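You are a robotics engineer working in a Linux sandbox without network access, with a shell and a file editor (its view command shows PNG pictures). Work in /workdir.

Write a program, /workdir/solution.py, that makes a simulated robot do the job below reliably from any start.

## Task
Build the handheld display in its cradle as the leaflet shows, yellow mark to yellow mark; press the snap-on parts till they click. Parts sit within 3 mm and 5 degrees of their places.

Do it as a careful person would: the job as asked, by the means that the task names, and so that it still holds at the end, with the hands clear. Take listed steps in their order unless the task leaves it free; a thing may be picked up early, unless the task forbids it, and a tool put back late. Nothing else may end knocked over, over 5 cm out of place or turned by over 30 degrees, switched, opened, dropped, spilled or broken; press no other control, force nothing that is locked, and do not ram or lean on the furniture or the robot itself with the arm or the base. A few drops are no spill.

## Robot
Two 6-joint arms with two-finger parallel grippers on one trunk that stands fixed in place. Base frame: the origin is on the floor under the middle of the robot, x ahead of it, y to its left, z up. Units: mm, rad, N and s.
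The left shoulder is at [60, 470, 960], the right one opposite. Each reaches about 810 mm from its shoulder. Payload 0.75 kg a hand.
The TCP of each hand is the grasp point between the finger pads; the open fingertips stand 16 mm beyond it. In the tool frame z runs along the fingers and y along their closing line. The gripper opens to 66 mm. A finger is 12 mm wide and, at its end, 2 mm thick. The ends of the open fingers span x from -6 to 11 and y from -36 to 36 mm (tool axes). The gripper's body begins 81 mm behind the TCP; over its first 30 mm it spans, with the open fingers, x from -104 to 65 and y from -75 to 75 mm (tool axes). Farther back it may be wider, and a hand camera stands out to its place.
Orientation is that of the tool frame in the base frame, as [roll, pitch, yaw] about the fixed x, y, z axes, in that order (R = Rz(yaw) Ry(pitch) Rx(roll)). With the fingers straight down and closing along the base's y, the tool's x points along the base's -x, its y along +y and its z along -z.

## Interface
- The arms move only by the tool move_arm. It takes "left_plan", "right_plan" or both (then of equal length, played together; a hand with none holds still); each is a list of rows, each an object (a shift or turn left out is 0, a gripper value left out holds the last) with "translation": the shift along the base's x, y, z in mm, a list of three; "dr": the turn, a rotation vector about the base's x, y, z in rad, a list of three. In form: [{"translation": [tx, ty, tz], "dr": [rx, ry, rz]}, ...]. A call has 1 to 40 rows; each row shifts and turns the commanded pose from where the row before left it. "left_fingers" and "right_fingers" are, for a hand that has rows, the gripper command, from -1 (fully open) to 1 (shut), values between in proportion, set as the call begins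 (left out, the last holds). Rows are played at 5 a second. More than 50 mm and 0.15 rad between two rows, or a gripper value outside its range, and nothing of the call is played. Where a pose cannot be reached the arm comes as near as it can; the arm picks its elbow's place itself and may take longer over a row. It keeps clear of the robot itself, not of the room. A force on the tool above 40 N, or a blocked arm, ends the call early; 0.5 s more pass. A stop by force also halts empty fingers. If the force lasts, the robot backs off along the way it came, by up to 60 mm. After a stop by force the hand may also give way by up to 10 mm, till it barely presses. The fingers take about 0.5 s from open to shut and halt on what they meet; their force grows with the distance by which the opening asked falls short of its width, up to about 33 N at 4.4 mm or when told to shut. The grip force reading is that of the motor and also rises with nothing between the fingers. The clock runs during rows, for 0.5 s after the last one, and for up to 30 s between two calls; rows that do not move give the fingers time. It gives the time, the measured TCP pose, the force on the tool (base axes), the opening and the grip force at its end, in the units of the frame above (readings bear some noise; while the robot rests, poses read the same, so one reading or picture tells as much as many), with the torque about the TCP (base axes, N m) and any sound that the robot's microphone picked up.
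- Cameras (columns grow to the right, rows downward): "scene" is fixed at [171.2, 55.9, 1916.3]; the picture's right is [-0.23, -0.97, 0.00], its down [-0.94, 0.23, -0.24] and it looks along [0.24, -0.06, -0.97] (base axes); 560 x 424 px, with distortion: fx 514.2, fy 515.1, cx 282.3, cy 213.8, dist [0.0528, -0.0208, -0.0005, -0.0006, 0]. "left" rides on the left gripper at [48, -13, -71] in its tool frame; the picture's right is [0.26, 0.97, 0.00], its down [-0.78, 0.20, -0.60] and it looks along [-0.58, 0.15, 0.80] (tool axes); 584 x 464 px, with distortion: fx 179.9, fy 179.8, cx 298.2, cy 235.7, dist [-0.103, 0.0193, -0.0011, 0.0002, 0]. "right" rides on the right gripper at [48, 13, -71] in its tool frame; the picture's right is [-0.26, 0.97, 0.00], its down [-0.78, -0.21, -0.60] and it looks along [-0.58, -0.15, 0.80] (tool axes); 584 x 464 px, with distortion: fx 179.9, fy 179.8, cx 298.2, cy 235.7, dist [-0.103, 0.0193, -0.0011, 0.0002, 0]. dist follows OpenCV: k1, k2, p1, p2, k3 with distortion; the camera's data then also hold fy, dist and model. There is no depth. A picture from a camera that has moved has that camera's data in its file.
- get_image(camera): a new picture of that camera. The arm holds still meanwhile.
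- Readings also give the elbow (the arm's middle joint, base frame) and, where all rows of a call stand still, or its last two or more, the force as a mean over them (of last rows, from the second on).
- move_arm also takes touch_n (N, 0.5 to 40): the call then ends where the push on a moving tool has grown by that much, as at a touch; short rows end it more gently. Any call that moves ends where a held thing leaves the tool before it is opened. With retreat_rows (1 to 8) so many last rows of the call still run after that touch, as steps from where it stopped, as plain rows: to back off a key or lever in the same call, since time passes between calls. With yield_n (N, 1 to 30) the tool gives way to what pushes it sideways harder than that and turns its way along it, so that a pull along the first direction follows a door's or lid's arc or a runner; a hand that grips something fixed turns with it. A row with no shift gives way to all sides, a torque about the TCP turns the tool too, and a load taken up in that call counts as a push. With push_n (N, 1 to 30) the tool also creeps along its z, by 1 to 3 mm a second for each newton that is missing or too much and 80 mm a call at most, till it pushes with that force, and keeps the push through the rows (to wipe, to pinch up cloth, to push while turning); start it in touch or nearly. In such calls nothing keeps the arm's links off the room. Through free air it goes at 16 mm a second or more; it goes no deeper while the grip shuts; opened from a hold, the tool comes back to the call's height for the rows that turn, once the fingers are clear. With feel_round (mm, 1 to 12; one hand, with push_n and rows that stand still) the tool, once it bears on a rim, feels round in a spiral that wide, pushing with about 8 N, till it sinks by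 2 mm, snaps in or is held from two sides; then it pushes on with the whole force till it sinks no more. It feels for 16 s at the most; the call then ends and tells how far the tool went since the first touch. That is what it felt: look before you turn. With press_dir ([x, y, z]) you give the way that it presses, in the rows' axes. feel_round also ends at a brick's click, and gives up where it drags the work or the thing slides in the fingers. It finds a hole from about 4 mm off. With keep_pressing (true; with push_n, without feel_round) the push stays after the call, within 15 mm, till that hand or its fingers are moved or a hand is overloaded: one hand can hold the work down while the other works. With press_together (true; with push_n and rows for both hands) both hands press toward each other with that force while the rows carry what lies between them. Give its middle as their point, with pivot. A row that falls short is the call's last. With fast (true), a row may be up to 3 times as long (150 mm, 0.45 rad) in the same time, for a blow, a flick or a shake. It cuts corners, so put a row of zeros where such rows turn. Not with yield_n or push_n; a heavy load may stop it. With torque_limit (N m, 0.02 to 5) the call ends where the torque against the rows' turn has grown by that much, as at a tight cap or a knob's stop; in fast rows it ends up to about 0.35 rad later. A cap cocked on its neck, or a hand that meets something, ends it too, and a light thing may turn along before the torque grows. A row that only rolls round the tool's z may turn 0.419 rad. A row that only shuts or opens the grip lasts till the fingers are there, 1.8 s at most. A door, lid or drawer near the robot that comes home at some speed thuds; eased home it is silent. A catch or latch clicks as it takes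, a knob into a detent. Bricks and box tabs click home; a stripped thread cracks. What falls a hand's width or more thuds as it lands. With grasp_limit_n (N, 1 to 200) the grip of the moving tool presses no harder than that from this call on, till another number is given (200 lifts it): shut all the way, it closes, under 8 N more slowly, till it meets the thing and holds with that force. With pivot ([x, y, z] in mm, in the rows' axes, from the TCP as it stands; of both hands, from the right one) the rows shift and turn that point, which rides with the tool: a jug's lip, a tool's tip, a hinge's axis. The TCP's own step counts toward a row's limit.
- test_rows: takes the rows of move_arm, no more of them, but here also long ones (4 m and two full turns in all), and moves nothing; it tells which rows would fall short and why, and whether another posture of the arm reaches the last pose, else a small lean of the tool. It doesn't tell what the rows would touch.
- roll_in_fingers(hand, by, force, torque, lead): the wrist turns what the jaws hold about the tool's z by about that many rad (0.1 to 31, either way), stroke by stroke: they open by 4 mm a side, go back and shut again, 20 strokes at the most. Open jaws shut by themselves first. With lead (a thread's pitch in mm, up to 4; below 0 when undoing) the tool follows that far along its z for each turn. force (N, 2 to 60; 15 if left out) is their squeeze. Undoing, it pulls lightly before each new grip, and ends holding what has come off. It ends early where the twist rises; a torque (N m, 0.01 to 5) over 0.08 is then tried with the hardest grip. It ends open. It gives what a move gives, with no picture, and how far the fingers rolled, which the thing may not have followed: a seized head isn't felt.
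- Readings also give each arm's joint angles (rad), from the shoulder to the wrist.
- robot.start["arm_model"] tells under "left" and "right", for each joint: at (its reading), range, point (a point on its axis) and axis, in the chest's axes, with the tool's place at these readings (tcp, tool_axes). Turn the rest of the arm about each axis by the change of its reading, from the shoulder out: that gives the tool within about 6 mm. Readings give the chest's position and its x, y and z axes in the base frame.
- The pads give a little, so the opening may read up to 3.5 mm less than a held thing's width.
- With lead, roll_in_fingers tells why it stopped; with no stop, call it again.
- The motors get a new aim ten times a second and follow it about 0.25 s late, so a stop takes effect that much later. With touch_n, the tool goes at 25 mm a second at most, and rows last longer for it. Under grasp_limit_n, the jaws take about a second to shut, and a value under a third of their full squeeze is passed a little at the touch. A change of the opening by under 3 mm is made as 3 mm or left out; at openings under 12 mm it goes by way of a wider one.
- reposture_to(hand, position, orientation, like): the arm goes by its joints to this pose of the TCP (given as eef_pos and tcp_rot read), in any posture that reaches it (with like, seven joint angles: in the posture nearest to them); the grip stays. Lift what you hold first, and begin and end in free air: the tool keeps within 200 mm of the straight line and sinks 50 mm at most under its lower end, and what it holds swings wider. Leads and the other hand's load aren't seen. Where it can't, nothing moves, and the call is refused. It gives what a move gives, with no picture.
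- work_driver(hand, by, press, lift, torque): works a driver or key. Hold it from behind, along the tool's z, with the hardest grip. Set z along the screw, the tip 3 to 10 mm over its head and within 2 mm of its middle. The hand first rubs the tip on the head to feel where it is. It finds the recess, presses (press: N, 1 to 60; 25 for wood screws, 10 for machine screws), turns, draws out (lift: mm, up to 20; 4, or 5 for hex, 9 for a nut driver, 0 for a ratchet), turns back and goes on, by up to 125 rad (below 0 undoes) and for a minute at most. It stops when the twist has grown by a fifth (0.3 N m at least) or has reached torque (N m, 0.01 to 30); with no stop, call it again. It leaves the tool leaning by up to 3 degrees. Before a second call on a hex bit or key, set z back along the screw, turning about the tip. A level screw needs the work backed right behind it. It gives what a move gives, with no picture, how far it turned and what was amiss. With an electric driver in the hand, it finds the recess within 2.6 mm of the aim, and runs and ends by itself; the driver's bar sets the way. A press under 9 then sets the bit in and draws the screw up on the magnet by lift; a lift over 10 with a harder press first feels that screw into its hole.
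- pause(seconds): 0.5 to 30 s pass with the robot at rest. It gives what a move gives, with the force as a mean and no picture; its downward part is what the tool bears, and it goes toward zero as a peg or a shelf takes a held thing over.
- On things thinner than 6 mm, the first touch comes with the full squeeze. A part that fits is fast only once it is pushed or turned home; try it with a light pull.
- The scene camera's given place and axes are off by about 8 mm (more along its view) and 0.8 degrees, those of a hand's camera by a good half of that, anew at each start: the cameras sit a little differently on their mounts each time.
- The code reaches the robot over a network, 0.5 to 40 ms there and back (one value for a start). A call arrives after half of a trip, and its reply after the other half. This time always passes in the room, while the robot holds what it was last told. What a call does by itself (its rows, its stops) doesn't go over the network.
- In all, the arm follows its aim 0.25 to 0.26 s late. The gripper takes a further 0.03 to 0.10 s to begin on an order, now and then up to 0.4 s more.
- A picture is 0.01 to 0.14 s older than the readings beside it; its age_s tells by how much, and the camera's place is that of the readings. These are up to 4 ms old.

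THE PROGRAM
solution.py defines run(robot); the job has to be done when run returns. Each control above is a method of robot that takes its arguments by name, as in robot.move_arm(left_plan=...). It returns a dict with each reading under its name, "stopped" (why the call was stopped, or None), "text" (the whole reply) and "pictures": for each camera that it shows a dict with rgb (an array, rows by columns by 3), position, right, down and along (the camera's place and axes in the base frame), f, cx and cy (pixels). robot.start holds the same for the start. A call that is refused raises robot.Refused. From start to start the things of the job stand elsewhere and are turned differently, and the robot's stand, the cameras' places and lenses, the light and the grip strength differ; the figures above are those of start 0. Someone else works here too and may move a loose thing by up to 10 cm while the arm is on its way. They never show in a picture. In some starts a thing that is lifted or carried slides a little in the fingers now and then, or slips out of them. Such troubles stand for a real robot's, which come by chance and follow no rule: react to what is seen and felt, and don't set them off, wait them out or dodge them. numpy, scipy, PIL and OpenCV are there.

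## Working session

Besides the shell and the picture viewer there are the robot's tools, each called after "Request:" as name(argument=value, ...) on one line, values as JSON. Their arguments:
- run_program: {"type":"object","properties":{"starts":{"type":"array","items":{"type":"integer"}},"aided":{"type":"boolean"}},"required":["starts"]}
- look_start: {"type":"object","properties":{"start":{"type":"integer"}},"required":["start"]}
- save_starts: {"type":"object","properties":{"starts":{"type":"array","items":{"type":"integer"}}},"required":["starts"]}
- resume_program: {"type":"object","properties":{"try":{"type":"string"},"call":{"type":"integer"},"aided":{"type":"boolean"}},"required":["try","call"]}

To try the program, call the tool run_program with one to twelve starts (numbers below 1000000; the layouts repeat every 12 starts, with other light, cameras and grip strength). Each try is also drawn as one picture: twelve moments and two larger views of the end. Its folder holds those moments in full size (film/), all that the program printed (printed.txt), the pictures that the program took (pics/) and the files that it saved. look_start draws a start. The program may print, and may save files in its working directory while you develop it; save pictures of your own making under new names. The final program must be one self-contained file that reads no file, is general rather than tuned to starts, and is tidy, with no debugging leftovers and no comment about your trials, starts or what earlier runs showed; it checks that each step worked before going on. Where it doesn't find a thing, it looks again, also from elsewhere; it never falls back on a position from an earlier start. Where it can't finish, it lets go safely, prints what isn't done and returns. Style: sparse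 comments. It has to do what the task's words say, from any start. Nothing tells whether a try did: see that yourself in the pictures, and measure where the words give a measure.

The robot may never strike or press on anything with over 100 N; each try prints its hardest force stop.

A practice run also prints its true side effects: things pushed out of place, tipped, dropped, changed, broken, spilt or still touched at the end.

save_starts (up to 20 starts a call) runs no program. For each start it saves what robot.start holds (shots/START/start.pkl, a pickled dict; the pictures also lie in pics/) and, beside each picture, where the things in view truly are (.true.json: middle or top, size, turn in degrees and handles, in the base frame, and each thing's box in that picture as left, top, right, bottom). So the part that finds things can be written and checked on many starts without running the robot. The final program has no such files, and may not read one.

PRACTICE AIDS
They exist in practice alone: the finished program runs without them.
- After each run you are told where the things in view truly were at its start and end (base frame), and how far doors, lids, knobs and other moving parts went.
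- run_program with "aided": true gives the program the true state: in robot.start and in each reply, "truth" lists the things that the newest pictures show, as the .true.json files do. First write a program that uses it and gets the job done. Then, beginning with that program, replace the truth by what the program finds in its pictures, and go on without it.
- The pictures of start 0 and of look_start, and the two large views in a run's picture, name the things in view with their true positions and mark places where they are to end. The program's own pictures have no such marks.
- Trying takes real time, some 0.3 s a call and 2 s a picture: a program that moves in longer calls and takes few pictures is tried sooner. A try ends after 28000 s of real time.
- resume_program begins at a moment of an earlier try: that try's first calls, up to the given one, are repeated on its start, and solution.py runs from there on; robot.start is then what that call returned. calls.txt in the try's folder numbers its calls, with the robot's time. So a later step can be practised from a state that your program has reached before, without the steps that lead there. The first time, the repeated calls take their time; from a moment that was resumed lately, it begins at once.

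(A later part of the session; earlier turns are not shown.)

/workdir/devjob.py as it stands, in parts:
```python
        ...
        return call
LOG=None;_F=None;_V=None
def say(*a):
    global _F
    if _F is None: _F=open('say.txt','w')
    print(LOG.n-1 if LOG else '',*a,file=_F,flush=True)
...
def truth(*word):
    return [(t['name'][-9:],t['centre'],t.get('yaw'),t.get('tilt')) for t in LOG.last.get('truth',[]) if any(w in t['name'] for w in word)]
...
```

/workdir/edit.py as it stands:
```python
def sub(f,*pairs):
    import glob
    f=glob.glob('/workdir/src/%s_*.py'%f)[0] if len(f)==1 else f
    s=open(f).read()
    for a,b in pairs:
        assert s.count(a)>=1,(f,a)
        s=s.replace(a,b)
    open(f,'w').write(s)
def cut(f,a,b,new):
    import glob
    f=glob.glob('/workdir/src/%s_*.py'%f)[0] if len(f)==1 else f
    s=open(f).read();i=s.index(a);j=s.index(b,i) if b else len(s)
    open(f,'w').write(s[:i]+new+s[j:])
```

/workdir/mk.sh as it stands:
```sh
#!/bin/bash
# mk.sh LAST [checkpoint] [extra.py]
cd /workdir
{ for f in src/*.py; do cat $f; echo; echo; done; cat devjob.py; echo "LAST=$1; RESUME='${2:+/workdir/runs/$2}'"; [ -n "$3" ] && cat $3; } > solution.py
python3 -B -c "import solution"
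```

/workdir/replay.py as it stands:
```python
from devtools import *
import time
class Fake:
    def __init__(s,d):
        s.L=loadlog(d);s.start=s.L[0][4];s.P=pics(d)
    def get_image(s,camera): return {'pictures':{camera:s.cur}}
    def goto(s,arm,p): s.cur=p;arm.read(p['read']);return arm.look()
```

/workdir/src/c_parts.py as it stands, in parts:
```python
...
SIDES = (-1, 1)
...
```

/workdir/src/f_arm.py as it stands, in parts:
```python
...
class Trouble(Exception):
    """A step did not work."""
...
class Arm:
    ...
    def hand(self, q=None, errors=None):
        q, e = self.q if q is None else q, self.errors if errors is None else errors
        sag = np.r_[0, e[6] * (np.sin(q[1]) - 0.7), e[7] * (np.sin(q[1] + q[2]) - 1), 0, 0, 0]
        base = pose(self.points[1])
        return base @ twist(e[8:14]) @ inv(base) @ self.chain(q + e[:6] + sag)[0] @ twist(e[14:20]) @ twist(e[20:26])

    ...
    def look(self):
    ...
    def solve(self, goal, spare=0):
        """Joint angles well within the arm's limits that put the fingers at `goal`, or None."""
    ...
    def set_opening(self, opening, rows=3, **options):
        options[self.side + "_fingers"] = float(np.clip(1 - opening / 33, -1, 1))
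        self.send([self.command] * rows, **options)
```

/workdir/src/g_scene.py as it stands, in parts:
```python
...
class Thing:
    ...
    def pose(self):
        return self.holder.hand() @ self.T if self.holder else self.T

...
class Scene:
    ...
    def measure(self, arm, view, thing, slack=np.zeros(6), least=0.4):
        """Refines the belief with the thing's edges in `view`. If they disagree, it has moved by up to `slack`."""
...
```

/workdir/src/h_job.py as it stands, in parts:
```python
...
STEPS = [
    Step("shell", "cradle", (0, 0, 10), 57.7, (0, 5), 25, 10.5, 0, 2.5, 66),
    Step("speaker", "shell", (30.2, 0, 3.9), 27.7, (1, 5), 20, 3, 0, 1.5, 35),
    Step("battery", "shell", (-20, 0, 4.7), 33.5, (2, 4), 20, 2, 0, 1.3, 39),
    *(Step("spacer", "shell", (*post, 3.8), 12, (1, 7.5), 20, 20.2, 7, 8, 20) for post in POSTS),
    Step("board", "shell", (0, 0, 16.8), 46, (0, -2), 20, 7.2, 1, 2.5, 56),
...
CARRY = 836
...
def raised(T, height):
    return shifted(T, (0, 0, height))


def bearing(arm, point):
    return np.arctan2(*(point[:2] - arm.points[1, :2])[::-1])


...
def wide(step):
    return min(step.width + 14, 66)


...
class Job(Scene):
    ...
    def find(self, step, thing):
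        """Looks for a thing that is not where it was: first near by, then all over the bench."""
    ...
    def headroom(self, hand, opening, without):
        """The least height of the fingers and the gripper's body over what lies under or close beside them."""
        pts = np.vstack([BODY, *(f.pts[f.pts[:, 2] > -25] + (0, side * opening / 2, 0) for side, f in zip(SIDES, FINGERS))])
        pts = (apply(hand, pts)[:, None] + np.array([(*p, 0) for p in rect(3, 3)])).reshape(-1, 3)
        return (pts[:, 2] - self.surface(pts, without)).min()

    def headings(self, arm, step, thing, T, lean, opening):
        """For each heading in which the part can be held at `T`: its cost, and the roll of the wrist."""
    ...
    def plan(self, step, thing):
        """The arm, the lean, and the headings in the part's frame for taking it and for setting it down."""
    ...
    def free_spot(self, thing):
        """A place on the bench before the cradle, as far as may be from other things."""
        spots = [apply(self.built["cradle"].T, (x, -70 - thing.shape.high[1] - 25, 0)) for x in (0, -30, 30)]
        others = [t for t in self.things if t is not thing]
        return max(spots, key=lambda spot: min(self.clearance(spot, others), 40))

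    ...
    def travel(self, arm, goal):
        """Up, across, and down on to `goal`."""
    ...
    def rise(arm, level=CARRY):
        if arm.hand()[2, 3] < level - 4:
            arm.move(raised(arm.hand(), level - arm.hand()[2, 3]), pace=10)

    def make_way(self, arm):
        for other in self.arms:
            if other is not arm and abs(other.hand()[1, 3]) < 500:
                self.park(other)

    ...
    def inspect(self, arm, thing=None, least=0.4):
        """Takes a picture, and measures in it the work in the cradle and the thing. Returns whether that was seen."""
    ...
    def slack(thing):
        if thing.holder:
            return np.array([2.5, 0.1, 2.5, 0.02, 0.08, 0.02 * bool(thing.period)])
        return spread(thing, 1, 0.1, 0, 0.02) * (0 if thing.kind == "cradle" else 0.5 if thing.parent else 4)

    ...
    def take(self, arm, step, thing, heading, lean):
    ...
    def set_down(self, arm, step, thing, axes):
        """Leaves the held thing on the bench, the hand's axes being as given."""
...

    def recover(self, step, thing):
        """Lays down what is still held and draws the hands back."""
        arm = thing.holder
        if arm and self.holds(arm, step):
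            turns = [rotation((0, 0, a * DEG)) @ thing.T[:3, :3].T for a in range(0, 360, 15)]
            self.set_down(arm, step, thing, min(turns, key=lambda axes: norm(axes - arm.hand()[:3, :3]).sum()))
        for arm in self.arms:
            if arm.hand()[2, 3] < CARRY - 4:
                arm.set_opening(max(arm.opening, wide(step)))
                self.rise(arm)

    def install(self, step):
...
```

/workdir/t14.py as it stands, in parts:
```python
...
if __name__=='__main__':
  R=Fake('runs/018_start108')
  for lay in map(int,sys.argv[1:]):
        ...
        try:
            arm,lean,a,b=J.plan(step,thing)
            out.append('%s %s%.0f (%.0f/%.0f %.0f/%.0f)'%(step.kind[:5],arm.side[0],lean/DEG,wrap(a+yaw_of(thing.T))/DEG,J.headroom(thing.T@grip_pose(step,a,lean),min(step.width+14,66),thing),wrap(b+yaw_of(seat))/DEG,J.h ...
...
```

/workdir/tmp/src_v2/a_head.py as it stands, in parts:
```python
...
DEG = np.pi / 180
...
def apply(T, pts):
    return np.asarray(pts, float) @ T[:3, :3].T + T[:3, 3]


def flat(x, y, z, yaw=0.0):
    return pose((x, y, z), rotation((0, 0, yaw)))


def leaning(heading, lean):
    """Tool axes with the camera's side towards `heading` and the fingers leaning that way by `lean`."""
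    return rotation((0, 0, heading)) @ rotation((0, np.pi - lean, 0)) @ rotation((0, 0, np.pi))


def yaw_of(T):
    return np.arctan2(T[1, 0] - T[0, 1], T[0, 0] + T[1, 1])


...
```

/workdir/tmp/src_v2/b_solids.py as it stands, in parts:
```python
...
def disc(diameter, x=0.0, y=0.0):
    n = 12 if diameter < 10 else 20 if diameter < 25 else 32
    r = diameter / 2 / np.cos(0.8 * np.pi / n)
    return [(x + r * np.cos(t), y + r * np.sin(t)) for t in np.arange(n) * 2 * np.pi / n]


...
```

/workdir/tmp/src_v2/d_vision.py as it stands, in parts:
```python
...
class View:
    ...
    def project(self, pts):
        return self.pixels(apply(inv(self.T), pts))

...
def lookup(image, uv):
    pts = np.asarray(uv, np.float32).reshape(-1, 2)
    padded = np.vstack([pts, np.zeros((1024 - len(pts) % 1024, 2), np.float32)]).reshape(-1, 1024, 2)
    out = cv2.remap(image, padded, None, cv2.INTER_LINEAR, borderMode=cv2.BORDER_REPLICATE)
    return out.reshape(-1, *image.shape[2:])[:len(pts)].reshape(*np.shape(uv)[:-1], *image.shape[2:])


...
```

```bash
cd /workdir && python3 - <<'E'
import sys;sys.path.insert(0,'/workdir')
from edit import *
sub('h',('''            if arm.hand()[2, 3] < CARRY - 4:
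                arm.set_opening(max(arm.opening, wide(step)))
                self.rise(arm)
''','''            if arm.opening > 2 and arm.reply[arm.side + "_grip_force"] > 2:
                arm.set_opening(arm.opening + 10, rows=5)
            self.rise(arm)
'''),
('''    def recover(self, step, thing):''','''    def hole_ahead(self, thing):
        """Whether the end of a tipped part that shows its hole is the one towards +x."""
        for side, arm, lean in product(SIDES, self.arms, (10, 25)):
            heading = yaw_of(thing.T) + np.pi * (side > 0)
            goal = flat(*thing.T[:2, 3], thing.T[2, 3] + 70, heading) @ pose((-140, 0, 0), leaning(0, lean * DEG))
            if arm.solve(raised(goal, 40)) is not None and arm.solve(goal) is not None and self.headroom(goal, 66, thing) > 12:
                self.make_way(arm)
                self.travel(arm, goal)
                arm.set_opening(66)
                view = arm.look()
                if self.measure(arm, view, thing, self.slack(thing)):
                    face = [apply(thing.T, [(side * thing.shape.high[0], y, z + thing.shape.high[1]) for y, z in disc(size)])
                            for size in (1.5, 1.3 * thing.shape.high[1])]
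                    middle, rim = (np.median(lookup(view.rgb, view.project(pts)).sum(1)) for pts in face)
                    say("  end", side, middle, rim, view.project(face[0][0]))
                    if not ALLENDS: return (middle < 0.85 * rim) == (side > 0)
        return False

    def stand_up(self, step, thing):
        """Rolls a part that lies on its side back on to its foot, or first turns it so that this can be done."""
        step, alike = step._replace(grip=(3, 2.5)), step.kind == "spacer"
        if not alike and self.hole_ahead(thing):
            thing.T = thing.T @ flat(0, 0, 0, np.pi)
        ways = [(cost + abs(lean - 36) / 6 + 5 * (heading == 0 and not alike), arm, lean * DEG, heading * DEG)
                for arm, lean in product(self.arms, (24, 30, 36))
                for heading, (cost, _) in self.headings(arm, step, thing, thing.T, lean, wide(step)).items()]
        if not ways:
            raise Trouble("no grip on the %s is within reach" % thing.kind)
        _, arm, lean, heading = min(ways, key=lambda way: way[0])
        say("stand up", arm.side, lean / DEG, heading / DEG)
        self.take(arm, step, thing, heading, lean)
        outward = bearing(arm, self.free_spot(thing))
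        if heading or alike:
            self.set_down(arm, step, thing, leaning(outward + np.pi, -42 * DEG))
        else:
            self.set_down(arm, step, thing, leaning(outward - arm.sign * 55 * DEG, lean))

    def recover(self, step, thing):'''))
sub('/workdir/devjob.py',('LOG=None;','ALLENDS=False;LOG=None;'))
E
cat > exp12.py <<'E'
ALLENDS=True
def main(job,first):
    c=job.built['cradle']
    for k in ('shell','board'):
        t=copy(c);t.T=c.T@pose((0,0,-300));job.built[k]=t
    seats=dict(job.built)
    rng=np.random.default_rng()
    job.inspect=lambda arm,thing=None,least=.4:job.measure(arm,arm.look(),thing,job.slack(thing),least)
    for step in (STEPS[rng.integers(14,17)],STEPS[17],STEPS[3]):
        thing=next(t for t in job.things if t.kind==step.kind);arm=job.arms[1];W=step.kind.split()[0].replace('knob','wheel')
        try:
            ways=job.headings(arm,step,thing,thing.T,33,wide(step));h=min(ways,key=ways.get)
            job.take(arm,step,thing,h*DEG,33*DEG);job.inspect(arm,thing)
            yaw=bearing(arm,job.free_spot(thing))+rng.uniform(-1,1)
            job.set_down(arm,step,thing,leaning(yaw+np.pi,-42*DEG));say('LAID foot towards',yaw/DEG,truth(W))
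            for _ in range(3):
                job.find(step,thing);say('FOUND',thing.kind,thing.T[:3,3],yaw_of(thing.T)/DEG,truth(W))
                if thing.kind==step.kind: break
                if np.cos(yaw_of(thing.T)-yaw)>0: thing.T=thing.T@flat(0,0,0,np.pi)
                job.stand_up(step,thing);say('STOOD',truth(W))
            ways=job.headings(arm,step,thing,thing.T,30,wide(step));h=min(ways,key=ways.get)
            job.take(arm,step,thing,h*DEG,30*DEG);job.inspect(arm,thing)
            fs=job.free_spot;job.free_spot=lambda t:apply(c.T,(40*rng.uniform(-1,1),0,8.5))
            job.set_down(arm,step,thing,leaning(bearing(arm,c.T[:3,3])+.4,30*DEG));job.free_spot=fs;say('AWAY',truth(W))
        except Trouble as e: say('TROUBLE',e);job.recover(step,thing)
E
./mk.sh 18 "" exp12.py; python3 - <<'E'
import sys;sys.path.insert(0,'/workdir')
from edit import *
sub('/workdir/t14.py',("arm,lean,a,b=J.plan(step,thing)","arm,lean,a,b=J.plan(step,thing) or (_ for _ in ()).throw(Trouble())"),("Fake('runs/018_start108')","Fake(glob.glob('runs/018*')[0])"))
E
python3 t14.py 1 4
```

```text
1 6s shell r30 (105/5 90/6); speak r30 (45/5 75/2); batte r30 (86/4 90/2); space r30 (49/14 75/3); space r30 (49/14 60/3); space r30 (49/14 75/3); space r30 (34/14 75/4); board l30 (-74/15 -90/3); frame l30 (-76/24 -90/14); light l30 (-79/16 -90/12); diffu l30 (-76/15 -90/13); scree l30 (-73/16 -90/15); bezel l30 (-76/14 -90/16); cover r30 (83/8 90/24); red c r30 (49/11 60/4); yello r30 (49/11 15/6); green r30 (49/11 15/6); knob r30 (45/13 75/8)
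4 6s shell r30 (104/5 90/6); speak r30 (44/5 75/2); batte r30 (65/4 90/2); space r30 (45/14 75/3); space r30 (45/14 60/3); space r30 (45/14 75/3); space r30 (45/14 75/4); board l30 (-86/15 -90/3); frame l30 (-88/24 -90/14); light l30 (-91/16 -90/12); diffu l30 (-88/15 -90/13); scree l30 (-85/16 -90/15); bezel l30 (-88/14 -90/16); cover r30 (90/8 90/24); red c r30 (45/11 60/4); yello r30 (45/11 15/6); green r30 (45/11 15/6); knob r30 (45/13 75/8)
```

```bash
cd /workdir && sed -i "s/t.T=c.T@pose((0,0,-300))/t.T=c.T@pose((0,0,10 if k=='shell' else 26.8))/" exp12.py && ./mk.sh 18 "" exp12.py
```

```text
(no output)
```

Request:
run_program(starts=[116,117,118,119], aided=true)

```text
start 116: the program ran to its end; ended at 917 s after 431 calls; force stops 0; side effects: none; picture: runs/026_start116/film.png
truly, at the start (base frame, mm): back shell middle [326.0, -147.0, 752.0], turned -111.0 degrees; round speaker middle [508.0, -358.0, 745.0], turned -127.0 degrees; white spacer middle [624.0, -225.0, 752.0], turned -90.0 degrees; white spacer middle [624.0, -277.0, 752.0], turned -90.0 degrees; white spacer middle [624.0, -329.0, 752.0], turned -90.0 degrees; white spacer middle [624.0, -381.0, 752.0], turned -90.0 degrees; circuit board middle [470.0, 315.0, 771.0], turned -94.0 degrees; light guide middle [559.0, 347.0, 758.0], turned -99.0 degrees; diffuser middle [549.0, 256.0, 757.0], turned -96.0 degrees; black screen middle [539.0, 165.0, 758.0], turned -93.0 degrees; battery middle [341.0, -297.0, 745.0], turned -64.0 degrees; backlight frame middle [454.0, 171.0, 763.0], turned -96.0 degrees; steel bezel middle [633.0, 247.0, 756.0], turned -96.0 degrees; front cover middle [489.0, -227.0, 751.0], turned -111.0 degrees; red key cap middle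 [674.0, -225.0, 752.0], turned -90.0 degrees; green key cap middle [674.0, -329.0, 752.0], turned -90.0 degrees
truly, at the end (base frame, mm): back shell middle [326.0, -147.0, 752.0], turned -111.0 degrees; round speaker middle [508.0, -358.0, 745.0], turned -127.0 degrees; white spacer middle [625.0, -225.0, 752.0], turned -90.0 degrees; white spacer middle [502.0, 26.0, 769.0], turned -130.0 degrees; white spacer middle [626.0, -381.0, 752.0], turned -90.0 degrees; circuit board middle [470.0, 315.0, 771.0], turned -94.0 degrees; light guide middle [559.0, 347.0, 758.0], turned -99.0 degrees; diffuser middle [549.0, 256.0, 757.0], turned -96.0 degrees; black screen middle [539.0, 165.0, 758.0], turned -93.0 degrees; battery middle [341.0, -297.0, 745.0], turned -64.0 degrees; backlight frame middle [454.0, 171.0, 763.0], turned -96.0 degrees; steel bezel middle [633.0, 247.0, 756.0], turned -96.0 degrees; front cover middle [489.0, -227.0, 751.0], turned -111.0 degrees; red key cap middle [675.0, -225.0, 752.0], turned -90.0 degrees; yellow key cap middle [502.0, 24.0, 756.0], turned -120.0 degrees; green key cap middle [676.0, -329.0, 752.0], turned -90.0 degrees
truly, parts that move: tare key slides from 0 (shut) to 2 (open) mm: -0 at the start, -0 to -0 on the way, -0 at the end

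start 117: the program crashed; ended at 726 s after 331 calls; force stops 0; side effects: none; picture: runs/026_start117/film.png
truly, at the start (base frame, mm): back shell middle [425.0, -260.0, 752.0], turned -81.0 degrees; round speaker middle [477.0, -400.0, 745.0], turned -72.0 degrees; white spacer middle [657.0, -175.0, 752.0], turned -105.0 degrees; white spacer middle [644.0, -225.0, 752.0], turned -105.0 degrees; white spacer middle [630.0, -276.0, 752.0], turned -105.0 degrees; white spacer middle [617.0, -326.0, 752.0], turned -105.0 degrees; circuit board middle [390.0, 362.0, 771.0], turned -74.0 degrees; light guide middle [463.0, 423.0, 758.0], turned -79.0 degrees; diffuser middle [485.0, 334.0, 757.0], turned -76.0 degrees; black screen middle [506.0, 244.0, 758.0], turned -73.0 degrees; battery middle [399.0, -431.0, 745.0], turned -84.0 degrees; backlight frame middle [425.0, 221.0, 763.0], turned -76.0 degrees; steel bezel middle [567.0, 354.0, 756.0], turned -76.0 degrees; front cover middle [525.0, -249.0, 751.0], turned -80.0 degrees; red key cap middle [705.0, -188.0, 752.0], turned -105.0 degrees; yellow key cap middle [692.0, -238.0, 752.0], turned -105.0 degrees
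truly, at the end (base frame, mm): back shell middle [425.0, -260.0, 752.0], turned -81.0 degrees; round speaker middle [477.0, -400.0, 745.0], turned -72.0 degrees; white spacer middle [394.0, -46.0, 746.0], turned -106.0 degrees; white spacer middle [645.0, -226.0, 752.0], turned -105.0 degrees; white spacer middle [632.0, -277.0, 752.0], turned -105.0 degrees; white spacer middle [618.0, -327.0, 752.0], turned -105.0 degrees; circuit board middle [390.0, 362.0, 771.0], turned -74.0 degrees; light guide middle [463.0, 423.0, 758.0], turned -79.0 degrees; diffuser middle [485.0, 334.0, 757.0], turned -76.0 degrees; black screen middle [506.0, 244.0, 758.0], turned -73.0 degrees; battery middle [399.0, -431.0, 745.0], turned -84.0 degrees; backlight frame middle [425.0, 221.0, 763.0], turned -76.0 degrees; steel bezel middle [567.0, 354.0, 756.0], turned -76.0 degrees; front cover middle [525.0, -249.0, 751.0], turned -80.0 degrees; red key cap middle [707.0, -189.0, 752.0], turned -105.0 degrees; yellow key cap middle [694.0, -239.0, 752.0], turned -105.0 degrees
Traceback (most recent call last):
  File "solution.py", line 1695, in main
    job.stand_up(step,thing);say('STOOD',truth(W))
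    ~~~~~~~~~~~~^^^^^^^^^^^^
  File "solution.py", line 1560, in stand_up
    self.set_down(arm, step, thing, leaning(outward + np.pi, -42 * DEG))
    ~~~~~~~~~~~~~^^^^^^^^^^^^^^^^^^^^^^^^^^^^^^^^^^^^^^^^^^^^^^^^^^^^^^^
  File "solution.py", line 1406, in set_down
    self.rise(arm)
    ~~~~~~~~~^^^^^
  File "solution.py", line 1304, in rise
    arm.move(raised(arm.hand(), level - arm.hand()[2, 3]), pace=10)
    ~~~~~~~~^^^^^^^^^^^^^^^^^^^^^^^^^^^^^^^^^^^^^^^^^^^^^^^^^^^^^^^
  File "solution.py", line 898, in move
    raise Trouble("a pose is out of reach")
<run_path>.Trouble: a pose is out of reach

During handling of the above exception, another exception occurred:

Traceback (most recent call last):
  File "solution.py", line 1667, in run
    main(job,first)
    ~~~~^^^^^^^^^^^
  File "solution.py", line 1700, in main
    except Trouble as e: say('TROUBLE',e);job.recover(step,thing)
                                          ~~~~~~~~~~~^^^^^^^^^^^^
  File "solution.py", line 1573, in recover
    self.rise(arm)
    ~~~~~~~~~^^^^^
  File "solution.py", line 1304, in rise
    arm.move(raised(arm.hand(), level - arm.hand()[2, 3]), pace=10)
    ~~~~~~~~^^^^^^^^^^^^^^^^^^^^^^^^^^^^^^^^^^^^^^^^^^^^^^^^^^^^^^^
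  File "solution.py", line 898, in move
    raise Trouble("a pose is out of reach")
<run_path>.Trouble: a pose is out of reach

start 118: the program ran to its end; ended at 941 s after 422 calls; force stops 0; side effects: none; picture: runs/026_start118/film.png
truly, at the start (base frame, mm): back shell middle [367.0, -185.0, 752.0], turned -56.0 degrees; round speaker middle [494.0, -400.0, 745.0], turned -90.0 degrees; white spacer middle [621.0, -383.0, 752.0], turned -92.0 degrees; circuit board middle [463.0, 367.0, 771.0], turned -101.0 degrees; light guide middle [555.0, 389.0, 758.0], turned -106.0 degrees; diffuser middle [535.0, 299.0, 757.0], turned -103.0 degrees; black screen middle [514.0, 210.0, 758.0], turned -100.0 degrees; battery middle [407.0, -392.0, 745.0], turned -117.0 degrees; backlight frame middle [430.0, 226.0, 763.0], turned -103.0 degrees; steel bezel middle [617.0, 280.0, 756.0], turned -103.0 degrees; front cover middle [534.0, -234.0, 751.0], turned -104.0 degrees; black wheel cap middle [671.0, -384.0, 754.0], turned -92.0 degrees; tare key middle [409.0, -852.0, 791.0], slid to -0.0 (shut 0.0, open 2.0); bench scale middle [335.0, -910.0, 778.0], turned 90.0 degrees; finished display module middle [650.0, -897.0, 969.0], turned -99.0 degrees; panel holder middle [535.0, 299.0, 748.0], turned -103.0 degrees
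truly, at the end (base frame, mm): 
truly, parts that move: tare key slides from 0 (shut) to 2 (open) mm: -0 at the start, -0 to -0 on the way, -0 at the end

start 119: the program ran to its end; ended at 661 s after 339 calls; force stops 0; side effects: none; picture: runs/026_start119/film.png
truly, at the start (base frame, mm): back shell middle [355.0, -150.0, 752.0], turned -124.0 degrees; round speaker middle [424.0, -415.0, 745.0], turned -124.0 degrees; white spacer middle [605.0, -249.0, 752.0], turned -89.0 degrees; white spacer middle [607.0, -301.0, 752.0], turned -89.0 degrees; white spacer middle [608.0, -353.0, 752.0], turned -89.0 degrees; white spacer middle [609.0, -405.0, 752.0], turned -89.0 degrees; circuit board middle [470.0, 325.0, 771.0], turned -86.0 degrees; light guide middle [554.0, 370.0, 758.0], turned -91.0 degrees; diffuser middle [557.0, 278.0, 757.0], turned -88.0 degrees; black screen middle [560.0, 186.0, 758.0], turned -85.0 degrees; battery middle [324.0, -403.0, 745.0], turned -81.0 degrees; backlight frame middle [475.0, 180.0, 763.0], turned -88.0 degrees; steel bezel middle [642.0, 281.0, 756.0], turned -88.0 degrees; front cover middle [500.0, -218.0, 751.0], turned -81.0 degrees; red key cap middle [655.0, -248.0, 752.0], turned -89.0 degrees; yellow key cap middle [657.0, -300.0, 752.0], turned -89.0 degrees
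truly, at the end (base frame, mm): back shell middle [355.0, -150.0, 752.0], turned -124.0 degrees; round speaker middle [424.0, -415.0, 745.0], turned -124.0 degrees; white spacer middle [607.0, -301.0, 752.0], turned -89.0 degrees; white spacer middle [608.0, -353.0, 752.0], turned -89.0 degrees; white spacer middle [494.0, -14.0, 756.0], turned 68.0 degrees; circuit board middle [470.0, 325.0, 771.0], turned -86.0 degrees; light guide middle [554.0, 370.0, 758.0], turned -91.0 degrees; diffuser middle [557.0, 278.0, 757.0], turned -88.0 degrees; black screen middle [560.0, 186.0, 758.0], turned -85.0 degrees; battery middle [324.0, -403.0, 745.0], turned -81.0 degrees; backlight frame middle [475.0, 180.0, 763.0], turned -88.0 degrees; steel bezel middle [642.0, 281.0, 756.0], turned -88.0 degrees; front cover middle [500.0, -218.0, 751.0], turned -81.0 degrees; red key cap middle [507.0, -20.0, 756.0], turned -147.0 degrees; yellow key cap middle [657.0, -300.0, 752.0], turned -89.0 degrees; green key cap middle [658.0, -352.0, 752.0], turned -89.0 degrees
```

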